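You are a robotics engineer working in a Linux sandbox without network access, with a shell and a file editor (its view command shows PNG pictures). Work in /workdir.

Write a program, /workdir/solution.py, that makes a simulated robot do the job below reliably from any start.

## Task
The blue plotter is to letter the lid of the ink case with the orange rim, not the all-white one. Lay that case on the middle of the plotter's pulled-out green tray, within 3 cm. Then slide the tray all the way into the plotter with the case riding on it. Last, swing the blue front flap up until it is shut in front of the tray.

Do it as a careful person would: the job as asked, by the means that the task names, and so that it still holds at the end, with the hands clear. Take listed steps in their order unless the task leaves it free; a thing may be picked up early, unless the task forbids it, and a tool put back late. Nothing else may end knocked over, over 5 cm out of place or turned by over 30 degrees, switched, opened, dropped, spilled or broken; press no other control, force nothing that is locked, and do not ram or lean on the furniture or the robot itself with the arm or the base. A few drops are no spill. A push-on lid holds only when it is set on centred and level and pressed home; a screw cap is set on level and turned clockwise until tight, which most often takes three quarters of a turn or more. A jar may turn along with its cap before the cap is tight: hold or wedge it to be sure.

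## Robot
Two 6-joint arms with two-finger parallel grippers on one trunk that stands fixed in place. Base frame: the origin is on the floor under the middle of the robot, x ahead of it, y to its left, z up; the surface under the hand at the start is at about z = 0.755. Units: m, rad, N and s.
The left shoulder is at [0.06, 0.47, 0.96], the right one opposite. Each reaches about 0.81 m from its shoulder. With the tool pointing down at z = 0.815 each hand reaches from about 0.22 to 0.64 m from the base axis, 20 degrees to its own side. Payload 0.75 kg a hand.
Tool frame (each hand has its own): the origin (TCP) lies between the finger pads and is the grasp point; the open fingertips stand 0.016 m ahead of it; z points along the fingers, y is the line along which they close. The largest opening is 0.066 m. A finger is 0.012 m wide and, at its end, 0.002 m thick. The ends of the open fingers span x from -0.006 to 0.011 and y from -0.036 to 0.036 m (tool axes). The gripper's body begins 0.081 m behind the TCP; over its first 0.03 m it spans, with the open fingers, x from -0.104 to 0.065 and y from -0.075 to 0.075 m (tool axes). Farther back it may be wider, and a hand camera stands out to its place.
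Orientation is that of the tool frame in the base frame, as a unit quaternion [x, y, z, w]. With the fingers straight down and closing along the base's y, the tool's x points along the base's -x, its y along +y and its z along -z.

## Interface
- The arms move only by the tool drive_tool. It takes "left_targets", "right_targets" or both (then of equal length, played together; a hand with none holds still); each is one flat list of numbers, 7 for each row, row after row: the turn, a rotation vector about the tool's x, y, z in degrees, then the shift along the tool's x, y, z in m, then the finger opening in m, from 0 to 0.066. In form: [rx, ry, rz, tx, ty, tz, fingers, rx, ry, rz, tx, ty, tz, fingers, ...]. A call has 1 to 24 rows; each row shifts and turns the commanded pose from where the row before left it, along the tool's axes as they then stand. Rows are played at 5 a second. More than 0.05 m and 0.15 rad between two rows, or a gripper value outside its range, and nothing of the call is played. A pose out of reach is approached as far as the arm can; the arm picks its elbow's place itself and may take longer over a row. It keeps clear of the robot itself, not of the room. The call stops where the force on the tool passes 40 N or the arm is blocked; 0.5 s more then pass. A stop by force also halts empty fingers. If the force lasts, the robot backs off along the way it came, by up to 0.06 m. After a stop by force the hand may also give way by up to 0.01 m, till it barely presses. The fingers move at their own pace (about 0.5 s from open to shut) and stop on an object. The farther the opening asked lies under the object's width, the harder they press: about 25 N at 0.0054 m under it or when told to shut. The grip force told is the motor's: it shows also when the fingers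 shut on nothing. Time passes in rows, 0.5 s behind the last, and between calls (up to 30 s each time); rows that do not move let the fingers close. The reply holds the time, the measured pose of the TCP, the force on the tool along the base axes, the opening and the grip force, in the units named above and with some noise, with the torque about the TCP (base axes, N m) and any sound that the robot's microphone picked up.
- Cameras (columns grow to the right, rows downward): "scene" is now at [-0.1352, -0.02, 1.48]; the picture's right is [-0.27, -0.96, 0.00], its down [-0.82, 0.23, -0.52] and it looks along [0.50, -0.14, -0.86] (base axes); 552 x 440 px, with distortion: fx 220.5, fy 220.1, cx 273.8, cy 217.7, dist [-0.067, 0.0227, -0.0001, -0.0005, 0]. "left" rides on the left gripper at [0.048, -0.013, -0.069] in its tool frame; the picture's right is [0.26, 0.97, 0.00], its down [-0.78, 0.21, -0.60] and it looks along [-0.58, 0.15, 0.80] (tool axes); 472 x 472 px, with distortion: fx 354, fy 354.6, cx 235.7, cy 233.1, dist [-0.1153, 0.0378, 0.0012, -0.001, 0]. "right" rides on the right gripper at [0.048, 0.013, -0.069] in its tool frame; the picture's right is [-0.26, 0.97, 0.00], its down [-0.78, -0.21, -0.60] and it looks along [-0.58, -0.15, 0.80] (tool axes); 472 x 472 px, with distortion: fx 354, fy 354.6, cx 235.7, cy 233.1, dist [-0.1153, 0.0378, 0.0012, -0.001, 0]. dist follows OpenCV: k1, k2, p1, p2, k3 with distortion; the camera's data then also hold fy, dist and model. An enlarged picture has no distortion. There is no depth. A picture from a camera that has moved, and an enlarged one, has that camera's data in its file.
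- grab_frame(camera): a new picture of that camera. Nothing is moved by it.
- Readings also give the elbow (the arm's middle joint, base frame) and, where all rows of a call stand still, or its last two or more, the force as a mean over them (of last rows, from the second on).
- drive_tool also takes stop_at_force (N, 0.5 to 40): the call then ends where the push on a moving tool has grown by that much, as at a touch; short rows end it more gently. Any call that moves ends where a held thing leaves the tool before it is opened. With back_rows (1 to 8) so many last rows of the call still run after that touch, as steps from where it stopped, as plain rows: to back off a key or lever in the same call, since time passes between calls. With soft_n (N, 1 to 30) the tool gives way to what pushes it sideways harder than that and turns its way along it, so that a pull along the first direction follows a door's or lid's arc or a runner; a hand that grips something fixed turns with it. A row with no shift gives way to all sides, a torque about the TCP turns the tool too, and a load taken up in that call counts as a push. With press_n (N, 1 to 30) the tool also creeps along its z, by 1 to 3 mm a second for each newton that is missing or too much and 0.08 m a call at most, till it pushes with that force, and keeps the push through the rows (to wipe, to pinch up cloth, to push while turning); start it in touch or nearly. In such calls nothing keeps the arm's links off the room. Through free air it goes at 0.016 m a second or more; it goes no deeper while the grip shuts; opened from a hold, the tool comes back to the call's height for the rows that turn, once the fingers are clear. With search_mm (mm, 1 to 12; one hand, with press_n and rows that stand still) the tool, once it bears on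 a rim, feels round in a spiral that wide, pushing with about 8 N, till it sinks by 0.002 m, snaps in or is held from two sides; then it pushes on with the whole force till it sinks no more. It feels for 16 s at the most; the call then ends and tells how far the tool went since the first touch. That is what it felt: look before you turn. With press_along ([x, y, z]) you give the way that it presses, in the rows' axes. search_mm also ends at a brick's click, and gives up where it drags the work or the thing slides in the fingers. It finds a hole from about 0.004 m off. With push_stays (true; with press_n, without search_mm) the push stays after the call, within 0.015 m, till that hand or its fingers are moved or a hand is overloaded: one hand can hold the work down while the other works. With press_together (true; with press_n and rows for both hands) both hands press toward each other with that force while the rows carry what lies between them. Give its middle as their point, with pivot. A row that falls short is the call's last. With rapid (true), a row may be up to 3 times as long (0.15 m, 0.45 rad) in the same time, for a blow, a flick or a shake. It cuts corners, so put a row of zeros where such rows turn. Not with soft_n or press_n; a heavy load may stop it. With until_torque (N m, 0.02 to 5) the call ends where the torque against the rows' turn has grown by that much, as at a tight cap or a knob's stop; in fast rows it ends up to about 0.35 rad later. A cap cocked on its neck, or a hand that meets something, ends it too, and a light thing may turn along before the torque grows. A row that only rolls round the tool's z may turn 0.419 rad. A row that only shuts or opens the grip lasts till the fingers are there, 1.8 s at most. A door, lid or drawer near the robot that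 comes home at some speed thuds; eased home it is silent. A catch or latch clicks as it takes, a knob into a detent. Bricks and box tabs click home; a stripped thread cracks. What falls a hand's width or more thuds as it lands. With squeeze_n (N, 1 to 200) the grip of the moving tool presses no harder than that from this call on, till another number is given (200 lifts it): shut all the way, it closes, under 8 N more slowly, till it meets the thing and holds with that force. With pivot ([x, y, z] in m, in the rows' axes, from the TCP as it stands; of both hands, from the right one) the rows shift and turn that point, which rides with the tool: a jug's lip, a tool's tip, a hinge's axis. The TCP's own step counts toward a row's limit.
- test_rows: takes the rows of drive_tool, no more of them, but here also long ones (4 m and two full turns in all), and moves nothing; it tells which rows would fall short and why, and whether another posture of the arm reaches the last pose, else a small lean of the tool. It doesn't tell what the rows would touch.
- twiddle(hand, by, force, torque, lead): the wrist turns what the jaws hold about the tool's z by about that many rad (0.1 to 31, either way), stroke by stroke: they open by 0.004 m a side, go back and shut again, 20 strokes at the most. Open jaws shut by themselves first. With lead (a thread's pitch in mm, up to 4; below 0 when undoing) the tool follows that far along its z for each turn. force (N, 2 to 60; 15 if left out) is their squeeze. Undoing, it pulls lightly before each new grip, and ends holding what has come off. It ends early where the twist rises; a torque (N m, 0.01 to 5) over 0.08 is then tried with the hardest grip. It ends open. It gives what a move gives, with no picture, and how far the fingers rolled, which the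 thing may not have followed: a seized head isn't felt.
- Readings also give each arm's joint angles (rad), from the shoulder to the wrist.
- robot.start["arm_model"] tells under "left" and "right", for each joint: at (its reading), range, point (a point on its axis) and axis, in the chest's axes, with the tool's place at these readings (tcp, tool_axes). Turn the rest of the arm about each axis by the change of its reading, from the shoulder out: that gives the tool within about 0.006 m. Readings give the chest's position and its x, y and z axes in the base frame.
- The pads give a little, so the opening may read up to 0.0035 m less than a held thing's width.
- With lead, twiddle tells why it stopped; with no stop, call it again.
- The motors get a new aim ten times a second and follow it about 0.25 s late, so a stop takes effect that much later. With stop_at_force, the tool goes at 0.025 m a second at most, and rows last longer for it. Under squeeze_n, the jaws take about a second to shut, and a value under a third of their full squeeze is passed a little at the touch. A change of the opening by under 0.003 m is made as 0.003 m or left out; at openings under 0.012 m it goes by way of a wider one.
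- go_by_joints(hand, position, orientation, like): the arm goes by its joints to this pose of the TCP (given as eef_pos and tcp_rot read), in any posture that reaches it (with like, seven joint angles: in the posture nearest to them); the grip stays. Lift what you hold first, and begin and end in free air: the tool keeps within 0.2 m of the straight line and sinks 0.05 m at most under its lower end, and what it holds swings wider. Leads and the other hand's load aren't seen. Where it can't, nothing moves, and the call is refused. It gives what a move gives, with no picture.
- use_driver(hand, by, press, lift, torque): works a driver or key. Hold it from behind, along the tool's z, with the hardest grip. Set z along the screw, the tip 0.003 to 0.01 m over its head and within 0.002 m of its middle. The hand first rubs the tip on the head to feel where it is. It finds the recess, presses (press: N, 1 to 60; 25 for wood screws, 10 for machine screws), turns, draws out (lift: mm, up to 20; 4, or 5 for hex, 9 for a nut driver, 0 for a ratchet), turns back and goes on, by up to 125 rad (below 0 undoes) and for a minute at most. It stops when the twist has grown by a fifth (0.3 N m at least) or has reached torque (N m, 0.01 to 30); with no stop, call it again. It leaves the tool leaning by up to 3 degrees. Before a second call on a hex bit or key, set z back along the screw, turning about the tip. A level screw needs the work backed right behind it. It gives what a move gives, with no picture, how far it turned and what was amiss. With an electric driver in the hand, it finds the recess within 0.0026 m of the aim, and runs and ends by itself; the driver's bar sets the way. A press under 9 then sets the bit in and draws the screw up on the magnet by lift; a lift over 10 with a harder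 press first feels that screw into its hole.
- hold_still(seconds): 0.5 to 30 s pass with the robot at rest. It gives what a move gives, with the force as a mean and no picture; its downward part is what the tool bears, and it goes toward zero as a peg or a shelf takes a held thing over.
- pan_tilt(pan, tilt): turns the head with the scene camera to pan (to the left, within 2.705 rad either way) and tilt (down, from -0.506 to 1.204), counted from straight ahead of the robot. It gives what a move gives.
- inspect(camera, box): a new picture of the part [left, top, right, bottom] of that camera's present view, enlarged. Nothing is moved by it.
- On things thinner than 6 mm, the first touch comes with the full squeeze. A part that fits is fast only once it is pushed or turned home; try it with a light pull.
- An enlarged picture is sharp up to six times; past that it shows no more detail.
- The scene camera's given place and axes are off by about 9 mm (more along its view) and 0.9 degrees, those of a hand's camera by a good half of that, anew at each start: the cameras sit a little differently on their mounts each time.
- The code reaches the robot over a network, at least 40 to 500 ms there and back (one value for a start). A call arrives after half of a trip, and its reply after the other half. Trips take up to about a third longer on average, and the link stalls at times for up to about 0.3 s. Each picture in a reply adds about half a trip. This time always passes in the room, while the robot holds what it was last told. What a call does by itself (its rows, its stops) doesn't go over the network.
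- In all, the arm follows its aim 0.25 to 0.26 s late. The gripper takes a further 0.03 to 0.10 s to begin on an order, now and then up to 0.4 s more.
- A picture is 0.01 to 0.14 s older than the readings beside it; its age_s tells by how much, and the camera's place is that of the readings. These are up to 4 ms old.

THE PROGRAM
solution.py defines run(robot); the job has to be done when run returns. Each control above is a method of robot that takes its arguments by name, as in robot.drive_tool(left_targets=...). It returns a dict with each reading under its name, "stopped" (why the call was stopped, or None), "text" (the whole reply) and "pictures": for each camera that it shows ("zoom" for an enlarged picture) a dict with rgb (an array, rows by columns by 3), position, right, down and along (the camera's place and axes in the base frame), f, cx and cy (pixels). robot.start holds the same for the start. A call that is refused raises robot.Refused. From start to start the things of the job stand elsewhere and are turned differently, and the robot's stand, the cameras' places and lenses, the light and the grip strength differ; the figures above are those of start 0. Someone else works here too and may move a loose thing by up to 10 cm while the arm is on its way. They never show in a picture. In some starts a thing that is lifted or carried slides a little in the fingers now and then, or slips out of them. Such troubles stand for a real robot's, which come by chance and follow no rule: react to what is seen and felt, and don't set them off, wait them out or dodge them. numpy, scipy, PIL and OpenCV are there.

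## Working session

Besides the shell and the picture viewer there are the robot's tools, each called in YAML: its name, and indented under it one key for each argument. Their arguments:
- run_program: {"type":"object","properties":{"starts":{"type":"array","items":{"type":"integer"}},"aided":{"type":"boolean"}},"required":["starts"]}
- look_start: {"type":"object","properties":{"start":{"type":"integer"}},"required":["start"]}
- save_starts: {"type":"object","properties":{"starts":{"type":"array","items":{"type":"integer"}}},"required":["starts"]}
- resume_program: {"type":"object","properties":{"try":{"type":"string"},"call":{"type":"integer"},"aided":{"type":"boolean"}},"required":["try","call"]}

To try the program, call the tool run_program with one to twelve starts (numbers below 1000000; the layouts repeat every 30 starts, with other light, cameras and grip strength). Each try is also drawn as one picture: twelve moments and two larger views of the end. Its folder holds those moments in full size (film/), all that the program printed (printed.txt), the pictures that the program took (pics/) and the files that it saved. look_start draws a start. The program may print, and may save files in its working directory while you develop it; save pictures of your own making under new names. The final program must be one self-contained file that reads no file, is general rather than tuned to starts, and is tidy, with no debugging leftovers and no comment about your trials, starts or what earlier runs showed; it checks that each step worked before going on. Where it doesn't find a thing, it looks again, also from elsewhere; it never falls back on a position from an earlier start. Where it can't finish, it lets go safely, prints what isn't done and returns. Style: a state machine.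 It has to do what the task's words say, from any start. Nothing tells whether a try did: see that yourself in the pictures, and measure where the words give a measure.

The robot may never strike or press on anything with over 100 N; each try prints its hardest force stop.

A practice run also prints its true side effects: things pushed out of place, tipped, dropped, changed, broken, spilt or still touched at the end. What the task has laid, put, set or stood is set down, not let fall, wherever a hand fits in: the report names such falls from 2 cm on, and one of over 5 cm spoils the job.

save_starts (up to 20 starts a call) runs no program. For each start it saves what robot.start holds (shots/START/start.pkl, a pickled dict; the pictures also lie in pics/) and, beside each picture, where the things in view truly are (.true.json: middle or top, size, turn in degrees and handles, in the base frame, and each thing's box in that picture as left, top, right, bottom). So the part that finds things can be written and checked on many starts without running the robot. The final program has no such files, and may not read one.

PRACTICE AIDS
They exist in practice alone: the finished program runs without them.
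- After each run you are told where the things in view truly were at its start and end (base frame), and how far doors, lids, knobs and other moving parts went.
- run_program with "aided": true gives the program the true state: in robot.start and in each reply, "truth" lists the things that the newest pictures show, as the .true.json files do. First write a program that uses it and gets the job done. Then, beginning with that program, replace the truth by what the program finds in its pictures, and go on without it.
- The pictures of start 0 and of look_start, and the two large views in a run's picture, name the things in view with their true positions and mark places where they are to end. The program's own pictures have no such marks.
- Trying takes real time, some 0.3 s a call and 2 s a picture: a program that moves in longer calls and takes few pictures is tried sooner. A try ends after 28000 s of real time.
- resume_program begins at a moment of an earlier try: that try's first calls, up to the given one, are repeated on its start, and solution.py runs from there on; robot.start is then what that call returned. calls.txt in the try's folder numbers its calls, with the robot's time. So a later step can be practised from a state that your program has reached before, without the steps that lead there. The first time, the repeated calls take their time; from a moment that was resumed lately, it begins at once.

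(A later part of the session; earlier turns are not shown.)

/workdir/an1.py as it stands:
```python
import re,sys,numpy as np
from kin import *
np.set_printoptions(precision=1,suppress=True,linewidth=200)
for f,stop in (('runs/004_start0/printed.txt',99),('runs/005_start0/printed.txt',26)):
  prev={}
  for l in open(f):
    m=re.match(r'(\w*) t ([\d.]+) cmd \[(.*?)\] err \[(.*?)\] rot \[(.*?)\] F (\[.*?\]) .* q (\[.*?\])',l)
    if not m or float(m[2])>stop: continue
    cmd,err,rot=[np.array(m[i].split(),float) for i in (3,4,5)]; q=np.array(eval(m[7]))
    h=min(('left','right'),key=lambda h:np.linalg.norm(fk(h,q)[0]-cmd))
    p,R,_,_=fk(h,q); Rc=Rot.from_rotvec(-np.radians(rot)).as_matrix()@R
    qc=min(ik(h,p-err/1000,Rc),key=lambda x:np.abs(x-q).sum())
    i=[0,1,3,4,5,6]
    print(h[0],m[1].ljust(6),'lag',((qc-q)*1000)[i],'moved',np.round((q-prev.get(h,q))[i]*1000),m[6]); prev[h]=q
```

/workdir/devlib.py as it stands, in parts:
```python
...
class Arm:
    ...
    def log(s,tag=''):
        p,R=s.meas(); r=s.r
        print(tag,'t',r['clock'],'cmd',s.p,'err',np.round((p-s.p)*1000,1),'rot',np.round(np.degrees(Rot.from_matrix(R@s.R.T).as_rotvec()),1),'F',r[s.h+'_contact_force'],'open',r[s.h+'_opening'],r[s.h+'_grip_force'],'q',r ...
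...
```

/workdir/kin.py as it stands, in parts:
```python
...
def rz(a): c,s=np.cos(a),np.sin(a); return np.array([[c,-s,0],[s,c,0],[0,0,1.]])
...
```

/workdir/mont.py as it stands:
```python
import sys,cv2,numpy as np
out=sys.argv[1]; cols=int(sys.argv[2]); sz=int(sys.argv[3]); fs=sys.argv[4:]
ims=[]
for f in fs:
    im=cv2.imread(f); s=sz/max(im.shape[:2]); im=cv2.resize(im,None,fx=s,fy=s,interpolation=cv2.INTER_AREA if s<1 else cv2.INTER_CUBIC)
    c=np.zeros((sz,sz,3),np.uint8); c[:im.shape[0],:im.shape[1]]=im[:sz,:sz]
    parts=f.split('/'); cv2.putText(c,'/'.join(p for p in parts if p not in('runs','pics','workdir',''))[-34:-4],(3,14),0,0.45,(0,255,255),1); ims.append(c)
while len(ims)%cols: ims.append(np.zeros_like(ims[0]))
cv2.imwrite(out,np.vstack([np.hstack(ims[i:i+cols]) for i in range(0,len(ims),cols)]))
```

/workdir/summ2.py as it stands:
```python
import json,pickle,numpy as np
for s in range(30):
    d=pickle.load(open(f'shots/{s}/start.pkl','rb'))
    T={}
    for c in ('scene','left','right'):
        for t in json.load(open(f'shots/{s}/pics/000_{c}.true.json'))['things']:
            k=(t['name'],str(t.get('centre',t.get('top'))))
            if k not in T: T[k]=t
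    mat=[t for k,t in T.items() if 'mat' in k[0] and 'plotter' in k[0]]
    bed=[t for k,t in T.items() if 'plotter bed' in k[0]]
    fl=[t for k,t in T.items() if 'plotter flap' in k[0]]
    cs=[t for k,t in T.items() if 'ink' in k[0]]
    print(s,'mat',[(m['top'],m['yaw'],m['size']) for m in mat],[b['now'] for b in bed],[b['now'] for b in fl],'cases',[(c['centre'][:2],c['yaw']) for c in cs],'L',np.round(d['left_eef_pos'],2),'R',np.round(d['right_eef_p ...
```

```bash
cd /workdir && python3 an1.py
```

```text
r zero   lag [-0.8 -0.7  1.4 -0.  -0.6 -0.8] moved [0. 0. 0. 0. 0. 0.] [-3.6, -1.1, -1.4]
r zero   lag [-0.6 -0.9  2.  -0.  -1.1 -0.6] moved [0. 0. 0. 0. 0. 0.] [-2.6, -1.6, -2.3]
r zero   lag [-0.6 -0.9  2.  -0.  -1.1 -0.6] moved [ 0.  0. -2.  0.  0.  0.] [-2.6, -1.0, -0.4]
l Laway  lag [ -2.7  -7.2  -3.1 -10.1   8.9  -2. ] moved [0. 0. 0. 0. 0. 0.] [13.1, -6.7, 3.6]
r Raway  lag [ -8.8 -13.9   2.6  -0.8   5.9  -7. ] moved [-156. -509.  390.    0.  117. -156.] [10.6, 6.9, 3.3]
r over   lag [-0.4  5.8 -1.   3.8 -3.9  2.9] moved [ 407.  799. -828.   -4.   21.  404.] [-13.2, -15.3, -6.4]
r zero   lag [-0.5  1.1  6.1  2.7 -5.   3. ] moved [ 0.  5. -8. -1.  2.  0.] [-13.1, -15.2, -6.1]
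r zero   lag [-0.6  0.2  8.   2.7 -6.   2.9] moved [ 0.  0. -2.  0.  0.  0.] [-11.0, -14.9, -4.3]
r tilt   lag [ 6.1 11.1  6.6 -4.8 -5.1  3.1] moved [  297.   -54.   729. -1067.  -698.  1057.] [0.6, 3.0, 5.1]
r shut   lag [  2.1   4.9   2.9  13.2  -5.  -12.1] moved [  3.   7.   4. -16.   0.  13.] [-1.2, -3.0, 3.8]
r low    lag [  3.4  13.2   2.6  -2.1 -11.1   9.3] moved [  -2.  133.    5. -113.  -54.  165.] [-0.7, -2.5, 5.6]
l Lside  lag [  6.9  25.4 -16.5   0.    1.5   3.8] moved [  238.   494.   286.  1502. -1115. -2340.] [-9.4, 6.9, 5.3]
r push   lag [ -5.8   9.8  -5.4   2.  -12.4  -3. ] moved [-209.  111. -246.   54.  -89. -277.] [-10.2, -11.1, 5.6]
r push   lag [-23.7  -0.2  -0.3 -19.2 -10.1   9. ] moved [ -94.  129. -251.  143.  -19. -255.] [-24.0, -15.5, 6.2]
r back   lag [  8.5 -38.2  13.5  10.7  -0.3   0.8] moved [ 275. -193.  473. -204.   89.  504.] [5.7, 12.2, -10.2]
l        lag [-0.6 -9.6  5.6 -7.2 -8.   4.4] moved [0. 0. 0. 0. 0. 0.] [12.4, -8.2, 3.4]
l Lcal   lag [-0.4 17.6 -8.4 -4.7  1.2  5.2] moved [-191.  556.  -16.  146. -145. -274.] [-11.9, 3.8, 3.9]
l        lag [ 0.1 10.8 -1.8 -4.5  1.4  5.6] moved [ 0.  6. -5.  2.  0.  0.] [-11.7, 3.4, 4.7]
l        lag [ 2.8  9.  -1.3 -9.6  2.1 14.5] moved [-1.  3. -2.  4.  0. -7.] [-11.5, 4.6, 2.7]
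l        lag [ 2.6  8.2  0.2 -8.8  1.2 11.7] moved [0. 0. 0. 0. 0. 4.] [-10.2, 3.1, 3.1]
l        lag [ 3.   7.5  2.  -8.6  0.1 11.7] moved [ 0.  0. -2.  0.  0.  0.] [-13.1, 4.6, 3.3]
l        lag [ 10.1 -24.2  12.1 -20.   -0.2  15.4] moved [ 181. -427.  227. -140. -194.  265.] [12.9, -6.2, -1.4]
r        lag [  2.4   0.8   8.    4.  -16.8   1. ] moved [0. 0. 0. 0. 0. 0.] [-8.9, -12.6, 1.0]
r Rcal   lag [-1.5 12.2 -3.9 13.1  2.5 -4.7] moved [ -99.  298. -103.  321.  102. -232.] [-11.7, -12.8, 2.5]
r        lag [-0.6 10.7 -4.9  7.1  5.   0.4] moved [ 0.  4. -2.  3.  0. -2.] [-12.2, -12.1, 2.8]
r        lag [-1.   5.6  3.6  8.5 -3.7  0.4] moved [-2.  3. -7.  0.  8.  0.] [-12.1, -12.9, 3.1]
r        lag [-0.7  6.4  0.2  8.3  5.6 -0.1] moved [ 0.  2.  2.  0. -7.  0.] [3.6, 4.0, 2.5]
r        lag [-0.8  4.7  3.5  8.6 -2.9 -3. ] moved [ 0.  0. -2.  0.  6.  0.] [-11.5, -12.8, 2.1]
r down   lag [  5.5 -35.   15.3  -1.8 -11.3   8.3] moved [ 117. -126.  231. -318. -386.  245.] [10.9, 14.2, -7.1]
r press  lag [ 0.6  7.8  8.7  6.4 -2.4  0. ] moved [  5.  -1.  12. -10. -54.  10.] [2.2, 2.6, 5.4]
r press  lag [ 0.6  9.4  8.8  6.5 -4.1 -0.1] moved [  0.  21.   2.   0. -21.   0.] [1.1, 2.4, 5.1]
r press  lag [  0.4  17.5  11.3   7.4 -18.5  -2.6] moved [  0.  12.   0.   0. -11.   2.] [-3.9, -4.7, 16.1]
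```

```bash
cd /workdir
cat > fing.py <<'E'
import pickle,numpy as np,cv2
from scipy.spatial.transform import Rotation as Rot
from scipy.optimize import least_squares
np.set_printoptions(precision=4,suppress=True,linewidth=200)
def K(p): return np.array([[p['f'],0,p['cx']],[0,p.get('fy',p['f']),p['cy']],[0,0,1]])
data=[]
for h,hand in (('l','left'),('r','right')):
  for g in (66,50,35):
    pic,r=pickle.load(open(f'runs/005_start0/f{h}{g}.pkl','rb'))
    Rt=Rot.from_quat(r[hand+'_tcp_rot']).as_matrix(); Rc=np.array([pic['right'],pic['down'],pic['along']]).T
    t=Rt.T@(pic['position']-r[hand+'_eef_pos']); Rm=Rt.T@Rc
    red=cv2.GaussianBlur(pic['rgb'][:,:,0].astype(np.float32),(0,0),0.7)
    up=cv2.resize(red,None,fx=4,fy=4,interpolation=cv2.INTER_CUBIC)
    m=(up<105).astype(np.uint8); m[:480]=0; m[1750:]=0
    cs,_=cv2.findContours(m,cv2.RETR_EXTERNAL,cv2.CHAIN_APPROX_NONE); cs=sorted(cs,key=cv2.contourArea)[-2:]
    cs=sorted(cs,key=lambda c:c[:,0,0].mean())
    for side,c in zip((-1,1),cs):
        c=(c[:,0].astype(float)+0.5)/4-0.5
        top=c[np.argmin(c[:,1])]
        ap=cv2.approxPolyDP(c.astype(np.float32),1.5,True)[:,0]
        if g==66: print(hand,g,side,r[hand+'_opening'],t,np.round(ap).astype(int).tolist())
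        c=c[(c[:,0]>4)&(c[:,0]<467)&(c[:,1]<430)]
        n=cv2.undistortPoints(c[:,None].copy(),K(pic),pic['dist'])[:,0]
        data.append((hand,r[hand+'_opening'],side,t,Rm,n,c,top))
print(Rm)
def segd(P,a,b):
    d=b-a; s=np.clip((P-a)@d/(d@d),0,1); return np.linalg.norm(P-a-s[:,None]*d,axis=1)
def outline(x,g,side):
    A=np.array([x[0],x[1],0.016]); B=np.array([x[0]-0.012+x[2],0,0.016]); 
    P=np.array([A+[x[3],x[4],-0.03],A,B,B+[x[5],x[6],-0.04]]); P[:,1]=side*(P[:,1]+g/2); return P
def res(x):
    out=[]
    for hand,g,side,t,Rm,n,c,top in data:
        k=7 if hand=='left' else 13
        Q=(outline(x,g,side)-t-x[k:k+3])@(Rm@Rot.from_rotvec(x[k+3:k+6]).as_matrix()); q=Q[:,:2]/Q[:,2:]
        inner=np.linalg.norm(c-top,axis=1)<90
        P=n[inner][::4]
        out.append(np.min([segd(P,q[i],q[i+1]) for i in range(3)],0)*354)
    out.append([(x[0]-0.006)*1e4]); out.append(x[10:13]*100);out.append(x[16:19]*100)
    return np.concatenate(out)
x0=np.r_[0.006,0.002,0,0.01,0.01,-0.01,0,np.zeros(12)]
s=least_squares(res,x0,loss='soft_l1',f_scale=3,x_scale=0.001); s=least_squares(res,s.x,loss='soft_l1',f_scale=0.5,x_scale=0.001)
print(s.x, np.percentile(res(s.x),[50,90,99]))
print(outline(s.x,0,1))
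E
python3 fing.py
```

```text
Traceback (most recent call last):
  File "/workdir/fing.py", line 10, in <module>
    Rt=Rot.from_quat(r[hand+'_tcp_rot']).as_matrix(); Rc=np.array([pic['right'],pic['down'],pic['along']]).T
                     ~^^^^^^^^^^^^^^^^^
KeyError: 'left_tcp_rot'
```

```bash
cd /workdir && python3 -c "
import pickle
pic,r=pickle.load(open('runs/005_start0/fl66.pkl','rb')); print({k:v for k,v in r.items() if k!='truth'}, pic.keys())
pic,r=pickle.load(open('runs/004_start0/z1.pkl','rb')); print({k:v for k,v in r.items() if k!='truth'})
import numpy as np
from scipy.spatial.transform import Rotation as Rot
for s in (0,1,2,7):
  d=pickle.load(open(f'shots/{s}/start.pkl','rb'))
  for hand in ('left','right'):
    pic=d['pictures'][hand]
    Rt=Rot.from_quat(d[hand+'_tcp_rot']).as_matrix(); Rc=np.array([pic['right'],pic['down'],pic['along']]).T
    print(np.round(Rt.T@(pic['position']-d[hand+'_eef_pos']),4), np.round((Rt.T@Rc).T,4).tolist(), pic['f'],pic['cx'],pic['dist'])
"; head -12 runs/005_start0/calls.txt | cut -c1-200
```

```text
{'stopped': None, 'text': 'taken', 'taken': ''} dict_keys(['position', 'right', 'down', 'along', 'f', 'cx', 'cy', 'fy', 'dist', 'model', 'age_s', 'rgb'])
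{'stopped': None, 'text': '3.32 times; it has an f, cx and cy of its own', '3.32 times; it has an f, cx and cy of its own': ''}
[ 0.0474 -0.0144 -0.0694] [[0.2568, 0.9665, 0.0015], [-0.7746, 0.2068, -0.5977], [-0.5779, 0.1523, 0.8018]] 354.0 235.7 [-0.1153  0.0378  0.0012 -0.001   0.    ]
[ 0.0477  0.0122 -0.07  ] [[-0.2565, 0.9665, 0.0026], [-0.7758, -0.2043, -0.5969], [-0.5764, -0.155, 0.8024]] 354.0 235.7 [-0.1153  0.0378  0.0012 -0.001   0.    ]
[ 0.0474 -0.0134 -0.0695] [[0.2554, 0.9668, -0.0006], [-0.7766, 0.2048, -0.5958], [-0.5759, 0.1526, 0.8032]] 354.0 235.7 [-0.1153  0.0378  0.0012 -0.001   0.    ]
[ 0.0458  0.0117 -0.067 ] [[-0.2556, 0.9667, 0.0019], [-0.7766, -0.2043, -0.596], [-0.5757, -0.1538, 0.803]] 354.0 235.7 [-0.1153  0.0378  0.0012 -0.001   0.    ]
[ 0.0488 -0.0131 -0.0691] [[0.2542, 0.9671, 0.0021], [-0.7761, 0.2053, -0.5964], [-0.5772, 0.15, 0.8026]] 354.0 235.7 [-0.1153  0.0378  0.0012 -0.001   0.    ]
[ 0.0483  0.0128 -0.0697] [[-0.2586, 0.966, 0.0004], [-0.7745, -0.2071, -0.5977], [-0.5772, -0.1549, 0.8017]] 354.0 235.7 [-0.1153  0.0378  0.0012 -0.001   0.    ]
[ 0.0465 -0.0126 -0.0693] [[0.2564, 0.9665, 0.0001], [-0.776, 0.2059, -0.5962], [-0.5762, 0.1528, 0.8028]] 354.0 235.7 [-0.1153  0.0378  0.0012 -0.001   0.    ]
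[ 0.0475  0.0125 -0.0697] [[-0.2549, 0.967, 0.0009], [-0.7754, -0.2038, -0.5976], [-0.5778, -0.153, 0.8017]] 354.0 235.7 [-0.1153  0.0378  0.0012 -0.001   0.    ]
1 2.2 s drive_tool
2 4.1 s drive_tool
3 5.5 s drive_tool
4 5.5 s grab_frame
5 7.1 s drive_tool
6 7.2 s grab_frame
7 8.6 s drive_tool
8 8.7 s grab_frame
9 10.3 s drive_tool
10 10.3 s grab_frame
11 11.7 s drive_tool
12 13.5 s drive_tool
```

```bash
cd /workdir && python3 - <<'E'
import pickle,numpy as np
from scipy.spatial.transform import Rotation as Rot
np.set_printoptions(precision=4,suppress=True,linewidth=200)
M={}
for hand in ('left','right'):
  T=[];RR=[]
  for s in range(30):
    d=pickle.load(open(f'shots/{s}/start.pkl','rb'))
    pic=d['pictures'][hand]
    Rt=Rot.from_quat(d[hand+'_tcp_rot']).as_matrix(); Rc=np.array([pic['right'],pic['down'],pic['along']]).T
    T.append(Rt.T@(pic['position']-d[hand+'_eef_pos'])); RR.append(Rt.T@Rc)
  M[hand]=(np.mean(T,0),Rot.from_matrix(RR).mean().as_matrix()); print(hand,M[hand][0],np.std(T,0),M[hand][1].T)
pickle.dump(M,open('mount.pkl','wb'))
E
python3 - <<'E'
s=open('/workdir/fing.py').read()
s=s.replace("""    Rt=Rot.from_quat(r[hand+'_tcp_rot']).as_matrix(); Rc=np.array([pic['right'],pic['down'],pic['along']]).T
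    t=Rt.T@(pic['position']-r[hand+'_eef_pos']); Rm=Rt.T@Rc
""","""    t,Rm=pickle.load(open('mount.pkl','rb'))[hand]; r[hand+'_opening']={66:0.0658,50:0.05,35:0.035}[g]
""")
open('/workdir/fing.py','w').write(s)
E
cd /workdir; grep -o 'open [0-9.]*' runs/005_start0/printed.txt | head -13 | tr '\n' ' '; python3 fing.py
```

```text
left [ 0.0477 -0.0131 -0.0693] [0.0009 0.0009 0.0002] [[ 0.2561  0.9667  0.0001]
 [-0.7758  0.2056 -0.5966]
 [-0.5767  0.1527  0.8026]]
right [ 0.0478  0.0126 -0.0696] [0.0007 0.0004 0.0006] [[-0.2565  0.9666  0.0004]
 [-0.7755 -0.2055 -0.597 ]
 [-0.5769 -0.1534  0.8023]]
open 0.0659 open 0.0659 open 0.0659 open 0.05 open 0.035 open 0.02 open 0.0659 open 0.0659 open 0.0659 open 0.0659 open 0.05 open 0.035 open 0.02 left 66 -1 0.0658 [ 0.0477 -0.0131 -0.0693] [[112, 128], [99, 127], [0, 138], [0, 381], [74, 235], [111, 167], [114, 131]]
left 66 1 0.0658 [ 0.0477 -0.0131 -0.0693] [[370, 193], [353, 225], [375, 325], [396, 437], [471, 437], [471, 384], [426, 299], [429, 299], [471, 342], [471, 249], [375, 194]]
right 66 -1 0.0658 [ 0.0478  0.0126 -0.0696] [[102, 219], [97, 219], [0, 281], [0, 375], [47, 324], [0, 415], [0, 437], [79, 437], [117, 247]]
right 66 1 0.0658 [ 0.0478  0.0126 -0.0696] [[471, 194], [358, 164], [341, 161], [335, 164], [339, 197], [396, 321], [421, 383], [422, 390], [419, 388], [412, 392], [413, 388], [409, 389], [409, 393], [404, 390], [403, 387], [400, 390], [393, 387], [390, 389], [386, 387], [383, 391], [382, 389], [376, 389], [375, 385], [372, 387], [367, 385], [365, 387], [356, 384], [350, 387], [349, 390], [344, 389], [344, 392], [337, 391], [337, 394], [335, 392], [328, 401], [319, 400], [309, 404], [308, 400], [305, 403], [303, 402], [288, 406], [277, 406], [272, 408], [273, 411], [272, 412], [268, 411], [262, 415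], [226, 418], [215, 420], [214, 423], [195, 421], [194, 423], [171, 424], [167, 427], [165, 425], [159, 426], [160, 430], [154, 430], [151, 433], [149, 431], [145, 433], [136, 432], [137, 435], [140, 435], [138, 437], [471, 437]]
[[-0.2565 -0.7755 -0.5769]
 [ 0.9666 -0.2055 -0.1534]
 [ 0.0004 -0.597   0.8023]]
[ 0.006  -0.0011 -0.1182 -0.1187  0.4109  0.1261  0.2912 -0.0567  0.0029  0.0018  0.5796  0.0991  0.0875  0.0124 -0.2183 -0.0966  0.1552  0.653   0.1298] [ 4.5271 18.9844 51.2058]
[[-0.1127  0.4098 -0.014 ]
 [ 0.006  -0.0011  0.016 ]
 [-0.1242  0.      0.016 ]
 [ 0.0019  0.2912 -0.024 ]]
```

```bash
cd /workdir && python3 - <<'E'
s=open('/workdir/fing.py').read()
s=s[:s.index("x0=np.r_")]+'''
pic=pickle.load(open('runs/005_start0/fl66.pkl','rb'))[0]
obs={'left':{-1:[(114,128),(111,167),(0,138),(0,381)],1:[(370,193),(353,225),(471,249),(396,437)]},'right':{-1:[(102,219),(117,247),(0,281),(79,437)],1:[(335,163),(339,197),(471,194),(421,383)]}}
M=pickle.load(open('mount.pkl','rb'))
def res0(x):
    out=[]
    for hand in obs:
        k=7 if hand=='left' else 13; t,Rm=M[hand]
        for side in (-1,1):
            n=cv2.undistortPoints(np.array(obs[hand][side],float)[:,None],K(pic),pic['dist'])[:,0]
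            Q=(outline(x,0.0658,side)-t-x[k:k+3])@(Rm@Rot.from_rotvec(x[k+3:k+6]).as_matrix()); q=Q[:,:2]/Q[:,2:]
            out+=list((q[1]-n[0])*354)+list((q[2]-n[1])*354)
            for a,b,p in ((q[1],q[0],n[2]),(q[2],q[3],n[3])):
                d=(b-a)/np.linalg.norm(b-a); out.append((d[0]*(p-a)[1]-d[1]*(p-a)[0])*354)
    return np.r_[out,(x[0]-0.006)*1e4,x[10:13]*100,x[16:19]*100,x[6]*100]
x0=np.r_[0.006,0.002,0,0.01,0.01,-0.01,0,np.zeros(12)]
s=least_squares(res0,x0,x_scale=0.001); print(s.x,np.abs(s.fun).max())
s=least_squares(res,s.x,loss='cauchy',f_scale=1,x_scale=0.001)
print(s.x, np.percentile(res(s.x),[50,90,99]))
print(outline(s.x,0,1))
'''
s=s.replace("if g==66: print","if 0: print")
open('/workdir/fing.py','w').write(s)
E
python3 fing.py | tail -7
```

```text
 [ 0.0004 -0.597   0.8023]]
[ 0.006  -0.0001  0.0016  0.0068  0.0125 -0.0131  0.0034 -0.0065  0.0002  0.0065 -0.004   0.0015 -0.0067  0.0017  0.0056  0.0035  0.0061  0.0003  0.0033] 0.6654664735196736
[ 0.006   0.0001  0.0015  0.0054  0.0142 -0.0122  0.003  -0.0074  0.0003  0.0052  0.0056  0.0027 -0.0061  0.0015  0.0056  0.0029  0.0031 -0.0001  0.0059] [  0.3232 116.0388 183.3164]
[[ 0.0114  0.0143 -0.014 ]
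 [ 0.006   0.0001  0.016 ]
 [-0.0045  0.      0.016 ]
 [-0.0168  0.003  -0.024 ]]
```

```bash
cd /workdir && cat > fcal.py <<'E'
import pickle,numpy as np,cv2,time
from scipy.optimize import minimize
from scipy.ndimage import map_coordinates
np.set_printoptions(precision=4,suppress=True,linewidth=200)
M=pickle.load(open('mount.pkl','rb'))
OUT=np.array([[0.0114,0.0143,-0.014],[0.006,0.0001,0.016],[-0.0045,0,0.016],[-0.0168,0.003,-0.024]])
def proj(pic,Q):
    x,y=Q[...,0]/Q[...,2],Q[...,1]/Q[...,2]; k1,k2,p1,p2,k3=pic['dist']; r=x*x+y*y; s=1+r*(k1+r*(k2+r*k3))
    return np.stack([pic['f']*(x*s+2*p1*x*y+p2*(r+2*x*x))+pic['cx'],pic['fy']*(y*s+p1*(r+2*y*y)+2*p2*x*y)+pic['cy']],-1)
def cal(pic,hand):
    t,Rm=M[hand]
    P=[];N=[]
    for side in (-1,1):
        o=OUT.copy(); o[:,1]=side*(o[:,1]+0.0329); q=proj(pic,(o-t)@Rm)
        for i,(n,a,b) in enumerate(((10,0.45,0.97),(6,0.1,0.9),(10,0.03,0.7))):
            s=np.linspace(a,b,n)[:,None]; P.append(o[i]+s*(o[i+1]-o[i])); d=q[i+1]-q[i]; d/=np.linalg.norm(d)
            N.append(np.tile(side*np.array([-d[1],d[0]]),(n,1)))
    P=np.vstack(P);N=np.vstack(N)
    V=np.log(np.clip(pic['rgb'].max(2).astype(np.float32),30,140))
    def score(off,sig,img):
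        q=proj(pic,(P-t-off[...,None,:])@Rm)
        f=lambda q:map_coordinates(img,[q[...,1],q[...,0]],order=1,mode='nearest')
        return (f(q+N*sig*1.5)-f(q-N*sig*1.5)).mean(-1)
    g=np.arange(-0.014,0.0141,0.002); G=np.stack(np.meshgrid(g,g,g),-1).reshape(-1,3)
    off=G[np.argmax(score(G,4,cv2.GaussianBlur(V,(0,0),4)))]
    V=np.clip(pic['rgb'].max(2).astype(np.float32),30,140)/110
    for sig in (3,1.2):
        im=cv2.GaussianBlur(V,(0,0),sig)
        r=minimize(lambda o:-score(o,sig,im),off,method='Nelder-Mead',options=dict(initial_simplex=off+np.vstack([np.zeros(3),np.eye(3)*0.001]),xatol=5e-5,fatol=1e-4)); off=r.x
    return off,-r.fun,proj(pic,(P-t-off)@Rm)
if __name__=='__main__':
  A={'left':[],'right':[]}; ims=[]
  t0=time.time()
  for s in range(30):
    d=pickle.load(open(f'shots/{s}/start.pkl','rb'))
    for hand in A:
        off,sc,q=cal(d['pictures'][hand],hand); A[hand].append(np.r_[off*1000,sc])
        im=d['pictures'][hand]['rgb'][:,:,::-1].copy()
        for p in q: cv2.circle(im,(int(round(p[0])),int(round(p[1]))),3,(0,255,0),-1)
        cv2.putText(im,f'{s} {sc:.2f}',(5,40),0,1.3,(0,255,255),3); ims.append(cv2.resize(im,(180,180),interpolation=cv2.INTER_AREA))
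  print((time.time()-t0)/60)
  for h in A: a=np.array(A[h]); print(h,np.median(a,0),a.mean(0),a.std(0),np.abs(a).max(0),a[0])
  cv2.imwrite('v/a.png',np.vstack([np.hstack(ims[i:i+10]) for i in range(0,60,10)]))
E
python3 fcal.py
```

```text
0.028814621766408286
left [-3.2609 -0.215   1.193   0.4854] [-2.1969 -1.2668 -1.9479  0.4494] [5.4225 4.5622 8.2656 0.1809] [14.3273 15.5763 18.134   0.7186] [-7.0246  0.5367  6.1877  0.6335]
right [-3.5728 -0.3054  3.4195  0.5099] [-2.5023 -0.0467  1.5773  0.5006] [4.1026 3.5469 6.4985 0.1074] [ 8.2903  9.9975 11.2989  0.6982] [1.7393 5.4914 3.7479 0.4568]
```

View /workdir/v/a.png

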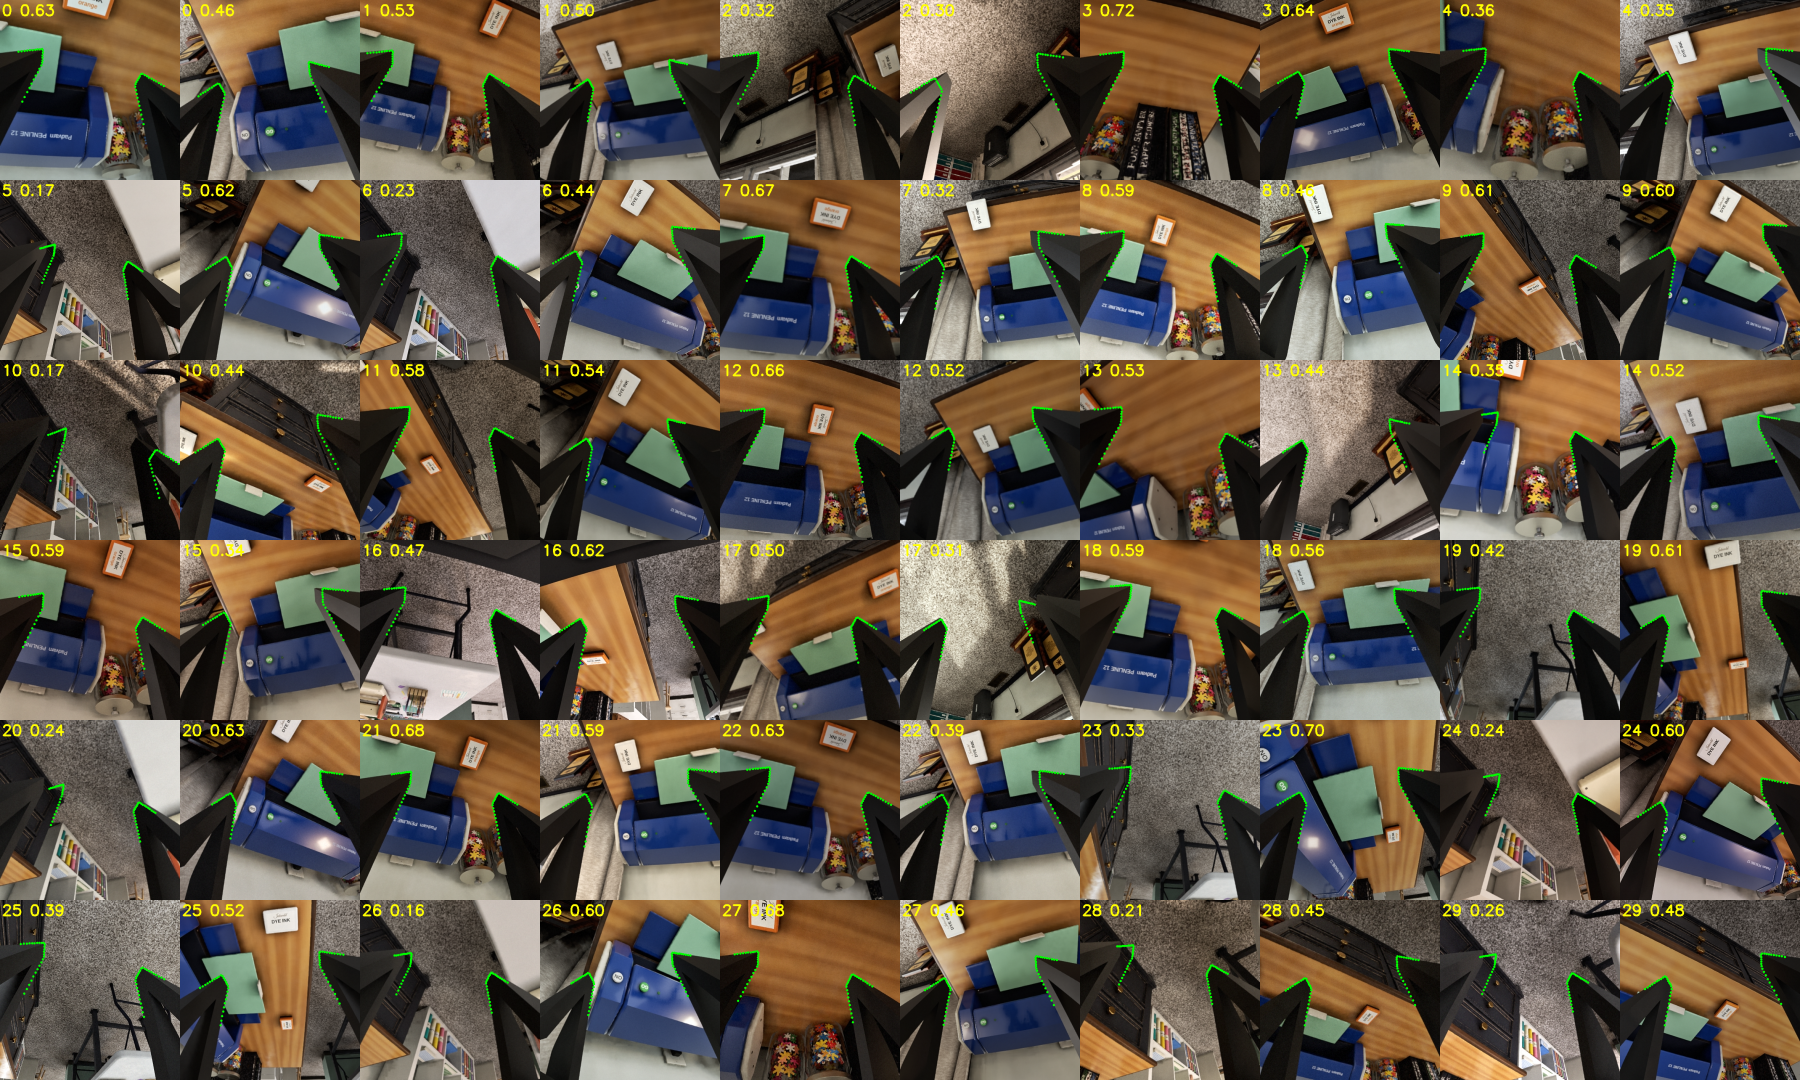

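```bash
cd /workdir && python3 - <<'E'
from fcal import *
A=[]
for s in range(30):
    d=pickle.load(open(f'shots/{s}/start.pkl','rb'))
    for hand in ('left','right'):
        off,sc,q=cal(d['pictures'][hand],hand)
        if sc>0.5: A.append(off*1000)
A=np.array(A); print(len(A),A.mean(0),A.std(0),A.min(0),A.max(0))
E
cat > matfit.py <<'E'
import pickle,json,numpy as np,cv2
from scipy.spatial.transform import Rotation as Rot
from scipy.optimize import least_squares
from fcal import cal,M,OUT,proj
from kin import rz
np.set_printoptions(precision=1,suppress=True,linewidth=200)
def K(p): return np.array([[p['f'],0,p['cx']],[0,p.get('fy',p['f']),p['cy']],[0,0,1]])
def segd(P,a,b):
    d=b-a; s=np.clip((P-a)@d/(d@d),0,1); return np.linalg.norm(P-a-s[:,None]*d,axis=1)
def green(rgb):
    f=cv2.GaussianBlur(rgb.astype(np.float32),(0,0),1)
    return f[...,1]-np.maximum(f[...,0],f[...,2])
def fit(pic,c,yaw,fingers=None):
    g=green(pic['rgb']); m=(g>14).astype(np.uint8)
    cs,_=cv2.findContours(m,cv2.RETR_EXTERNAL,cv2.CHAIN_APPROX_NONE)
    if not cs: return
    cn=max(cs,key=cv2.contourArea)
    if cv2.contourArea(cn)<300: return
    cn=cn[:,0]; H,W=g.shape
    ok=(cn[:,0]>2)&(cn[:,0]<W-3)&(cn[:,1]>2)&(cn[:,1]<H-3)
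    if fingers is not None: ok&=fingers[cn[:,1],cn[:,0]]==0
    n=cv2.undistortPoints(cn[ok].astype(float)[:,None],K(pic),pic.get('dist',np.zeros(5)))[:,0]
    Rc=np.array([pic['right'],pic['down'],pic['along']]).T
    box=np.array([[a*.069,b*.11,z] for a in(-1,1) for b in(-1,1) for z in (0,-0.005)])@rz(yaw).T+c
    def res(x):
        Q=(box-pic['position']-x[:3])@(Rot.from_rotvec(x[3:]).as_matrix()@Rc); q=Q[:,:2]/Q[:,2:]
        h=q[cv2.convexHull(q.astype(np.float32),returnPoints=False)[:,0]]
        return np.r_[np.min([segd(n,h[i-1],h[i]) for i in range(len(h))],0)*pic['f'],x[:3]/0.01,x[3:]/0.05]
    x=np.zeros(6)
    for fs in (20,4,1): x=least_squares(res,x,loss='cauchy',f_scale=fs,x_scale=[.01]*3+[.05]*3).x
    return x,np.percentile(res(x)[:-6],[50,85]),len(n)
def fmask(pic,hand,off,g=0.0329):
    t,Rm=M[hand]; m=np.zeros(pic['rgb'].shape[:2],np.uint8)
    for side in (-1,1):
        o=np.vstack([OUT,[[0,0.02,-0.03]]]); o[:,1]=side*(o[:,1]+g); Q=(o-t-off)@Rm; q=Q[:,:2]/Q[:,2:]*pic['f']+[pic['cx'],pic['cy']]
        q[1:3]=proj(pic,Q[1:3])
        cv2.fillConvexPoly(m,cv2.convexHull(q.astype(np.int32)),1)
    return cv2.dilate(m,np.ones((13,13),np.uint8))
if __name__=='__main__':
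  for s in range(30):
    d=pickle.load(open(f'shots/{s}/start.pkl','rb'))
    mat=[t for c in('scene','left','right') for t in json.load(open(f'shots/{s}/pics/000_{c}.true.json'))['things'] if t['name']=='pen plotter mat'][0]
    for hand in ('left','right'):
        pic=d['pictures'][hand]; off,sc,_=cal(pic,hand)
        r=fit(pic,np.array(mat['top']),np.radians(mat['yaw']+90),fmask(pic,hand,off))
        if r and r[2]>350 and sc>0.4:
            x=r[0]; Rt=Rot.from_quat(d[hand+'_tcp_rot']).as_matrix(); Rtrue=Rot.from_rotvec(x[3:]).as_matrix()@Rt
            tcp=pic['position']+x[:3]-Rtrue@(M[hand][0]+off+[0.0035,0,-0.003])
            print(s,hand,'tcp err',(tcp-d[hand+'_eef_pos'])*1000,'rot',np.degrees(x[3:]),r[1],r[2],'q1 %.1f'%d[hand+'_joint angles'][0])
E
python3 matfit.py
```

```text
30 [-3.2643 -0.2633  1.0867] [3.7998 2.9582 5.9322] [ -9.964   -6.0074 -10.4494] [ 6.4264  7.7168 11.1754]
0 left tcp err [ 17.9 -16.    9.2] rot [ 6.  -3.9  0.7] [0.3 0.7] 361 q1 1.0
0 right tcp err [  34.5   14.5 -172.7] rot [ -3.7 -41.3   2.6] [0.8 2.9] 418 q1 0.6
6 right tcp err [  8.9  21.2 -24.8] rot [-2.7 -0.3 -0.5] [0.3 1.4] 398 q1 0.9
7 left tcp err [  53.2  -24.6 -171.2] rot [ 10.1 -32.2  -2.8] [1.5 4.8] 383 q1 0.7
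9 right tcp err [ 18.3  13.7 -23.4] rot [-4.6 -0.8 -3.9] [0.3 1.3] 436 q1 1.0
10 right tcp err [11.1 -3.9 -8.3] rot [-4.  -0.5  0.4] [0.3 9.5] 369 q1 0.2
17 left tcp err [-0.5  7.4 -3.2] rot [-3.1  3.3  3.6] [0.3 8.8] 357 q1 0.2
18 left tcp err [  36.8  -26.6 -169.8] rot [  7.2 -32.   -1.8] [0.8 4.2] 361 q1 0.9
18 right tcp err [ -1.8   5.3 -38.9] rot [-0.1 -8.2  6.8] [0.3 0.9] 486 q1 0.9
19 right tcp err [ 21.9  -1.8 -11.4] rot [0.8 2.1 2.1] [0.3 1.2] 423 q1 0.5
21 left tcp err [  6.1 -11.7  -7.9] rot [-1.4 -0.7  1.4] [0.4 8. ] 360 q1 0.9
21 right tcp err [ 106.     4.2 -267.6] rot [ -9.  -47.5   0.3] [1.  3.8] 370 q1 1.0
22 left tcp err [  6.  -13.7  -0.4] rot [ 0.6 -0.2  1. ] [ 0.4 10.1] 376 q1 1.0
23 right tcp err [19.4  4.1 -6.5] rot [-0.1 -1.  -0.4] [0.4 1. ] 594 q1 0.2
24 right tcp err [  8.8  25.2 -15.6] rot [-1.  -2.1  2.1] [0.3 1.3] 383 q1 0.3
25 right tcp err [25.6 -2.7 -7. ] rot [-3.3 -1.7  7.1] [0.3 1.5] 437 q1 0.5
27 right tcp err [ -8.5   8.  -35.5] rot [-1.6 -4.3 -2.9] [0.5 2. ] 538 q1 0.2
```

```bash
cd /workdir && cat > t1.py <<'E'
from matfit import *
ims=[]
def show(pic,c,yaw,x):
    im=pic['rgb'][:,:,::-1].copy(); Rc=np.array([pic['right'],pic['down'],pic['along']]).T
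    for xx,col in ((np.zeros(6),(0,0,255)),(x,(0,255,255))):
        cs=np.array([[-1,-1],[-1,1],[1,1],[1,-1],[-1,-1]])*[.069,.11]
        P=np.vstack([np.linspace(cs[i],cs[i+1],12) for i in range(4)]); P=np.c_[P,np.zeros(len(P))]@rz(yaw).T+c
        q=proj(pic,(P-pic['position']-xx[:3])@(Rot.from_rotvec(xx[3:]).as_matrix()@Rc))
        for p in q: cv2.circle(im,(int(round(p[0])),int(round(p[1]))),1,col,-1)
    ims.append(im)
hand='right'
for n in ('h1','h2'):
    pic=pickle.load(open(f'runs/004_start0/{n}.pkl','rb'))[0]; off=np.array([.0015,.0056,.0029])
    c=np.array([.48,-.085,.787]); r=fit(pic,c,0,fmask(pic,hand,off)); x=r[0]
    Rt=np.array([pic['right'],pic['down'],pic['along']]).T@M[hand][1].T; Rtrue=Rot.from_rotvec(x[3:]).as_matrix()@Rt
    print(n,(x[:3]-Rtrue@(M[hand][0]+off+[0.003,0,-0.001])+Rt@M[hand][0])*1000,np.degrees(x[3:]),r[1]); show(pic,c,0,x)
for s in (23,25,6,9):
    d=pickle.load(open(f'shots/{s}/start.pkl','rb')); pic=d['pictures'][hand]
    mat=[t for c in('scene','left','right') for t in json.load(open(f'shots/{s}/pics/000_{c}.true.json'))['things'] if t['name']=='pen plotter mat'][0]
    off,sc,_=cal(pic,hand); yaw=np.radians(mat['yaw']+90); r=fit(pic,np.array(mat['top']),yaw,fmask(pic,hand,off)); show(pic,np.array(mat['top']),yaw,r[0]); print(s,off*1000,r[0][:3]*1000)
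cv2.imwrite('v/a.png',np.vstack([np.hstack(ims[:3]),np.hstack(ims[3:])]))
E
python3 t1.py
```

```text
h1 [ -4.9  -0.4 -23.3] [ 1.2 -4.2  1.5] [0.4 3.1]
h2 [ 6.1  4.7 -7.4] [ 0.2 -0.7  1.6] [ 0.4 39. ]
23 [-7.3 -0.9  5.8] [ 22.4   3.8 -10. ]
25 [-5.  -1.3  6.1] [ 24.1  -5.9 -12. ]
6 [-8.3  2.6  4.2] [ 13.6  27.1 -27.3]
9 [-6.  -6.  -1.2] [ 20.3  16.9 -20.8]
```

View /workdir/v/a.png

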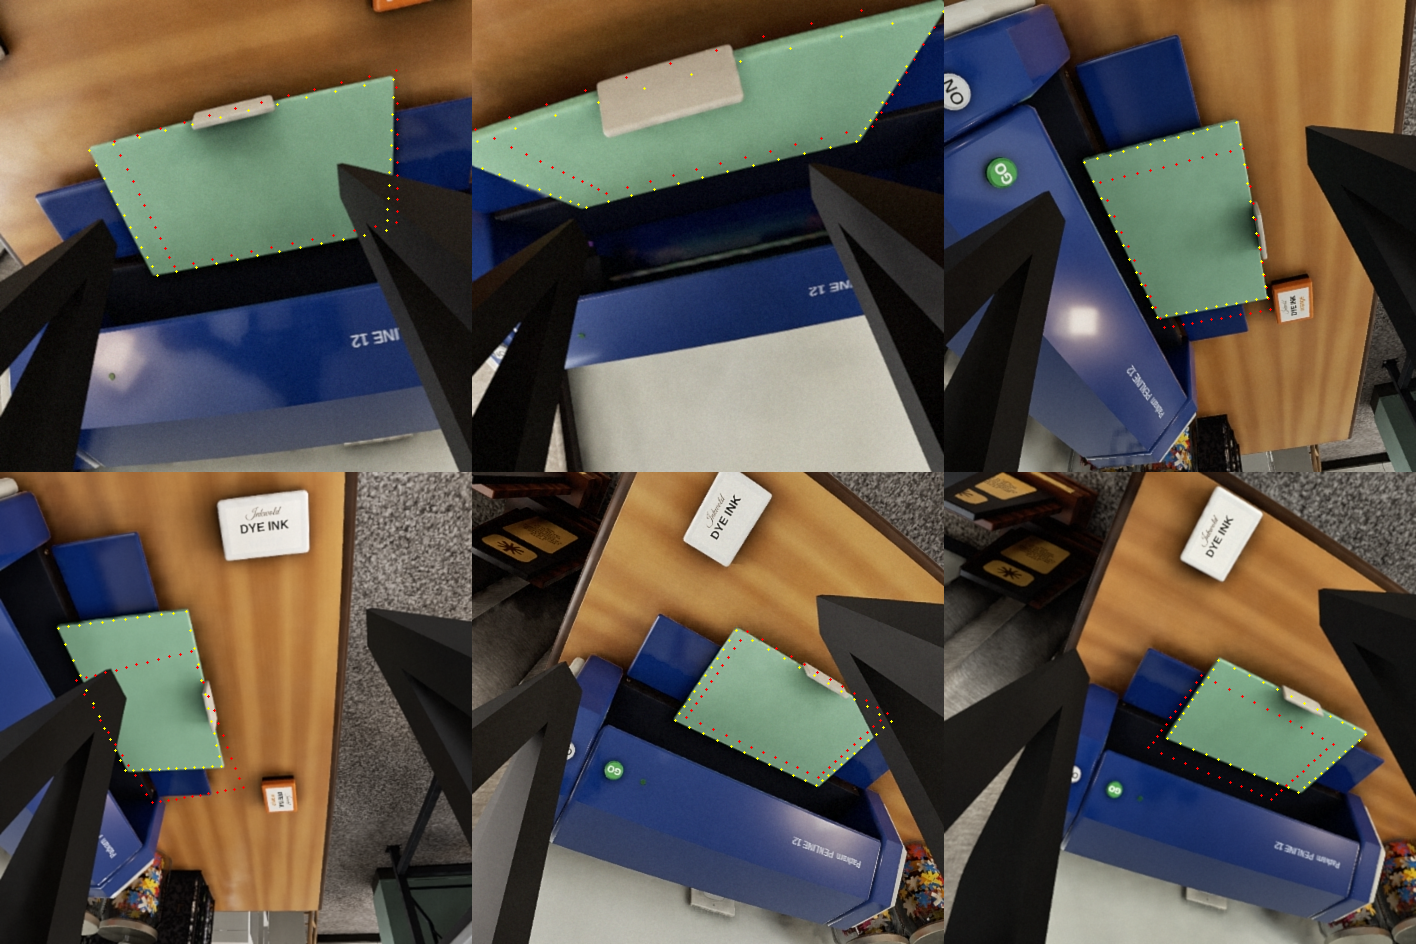

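```bash
cd /workdir && python3 - <<'E'
import cv2,numpy as np
im=cv2.imread('runs/004_start0/z1.png')
def crop(im,x0,y0,x1,y1,s):
    c=cv2.resize(im[y0:y1,x0:x1],None,fx=s,fy=s,interpolation=cv2.INTER_CUBIC); c=np.clip(255*(c/255.)**0.7,0,255).astype(np.uint8)
    for x in range((x0//10+1)*10,x1,10):
        X=int((x-x0+0.5)*s); cv2.line(c,(X,0),(X,8),(0,255,255)); 
        if x%20==0: cv2.putText(c,str(x),(X-12,20),0,0.4,(0,255,255))
    for y in range((y0//10+1)*10,y1,10):
        Y=int((y-y0+0.5)*s); cv2.line(c,(0,Y),(8,Y),(0,255,255))
        if y%20==0: cv2.putText(c,str(y),(10,Y+4),0,0.4,(0,255,255))
    return c
cv2.imwrite('v/a.png',crop(im,0,20,520,420,3))
E
```

```text
(no output)
```

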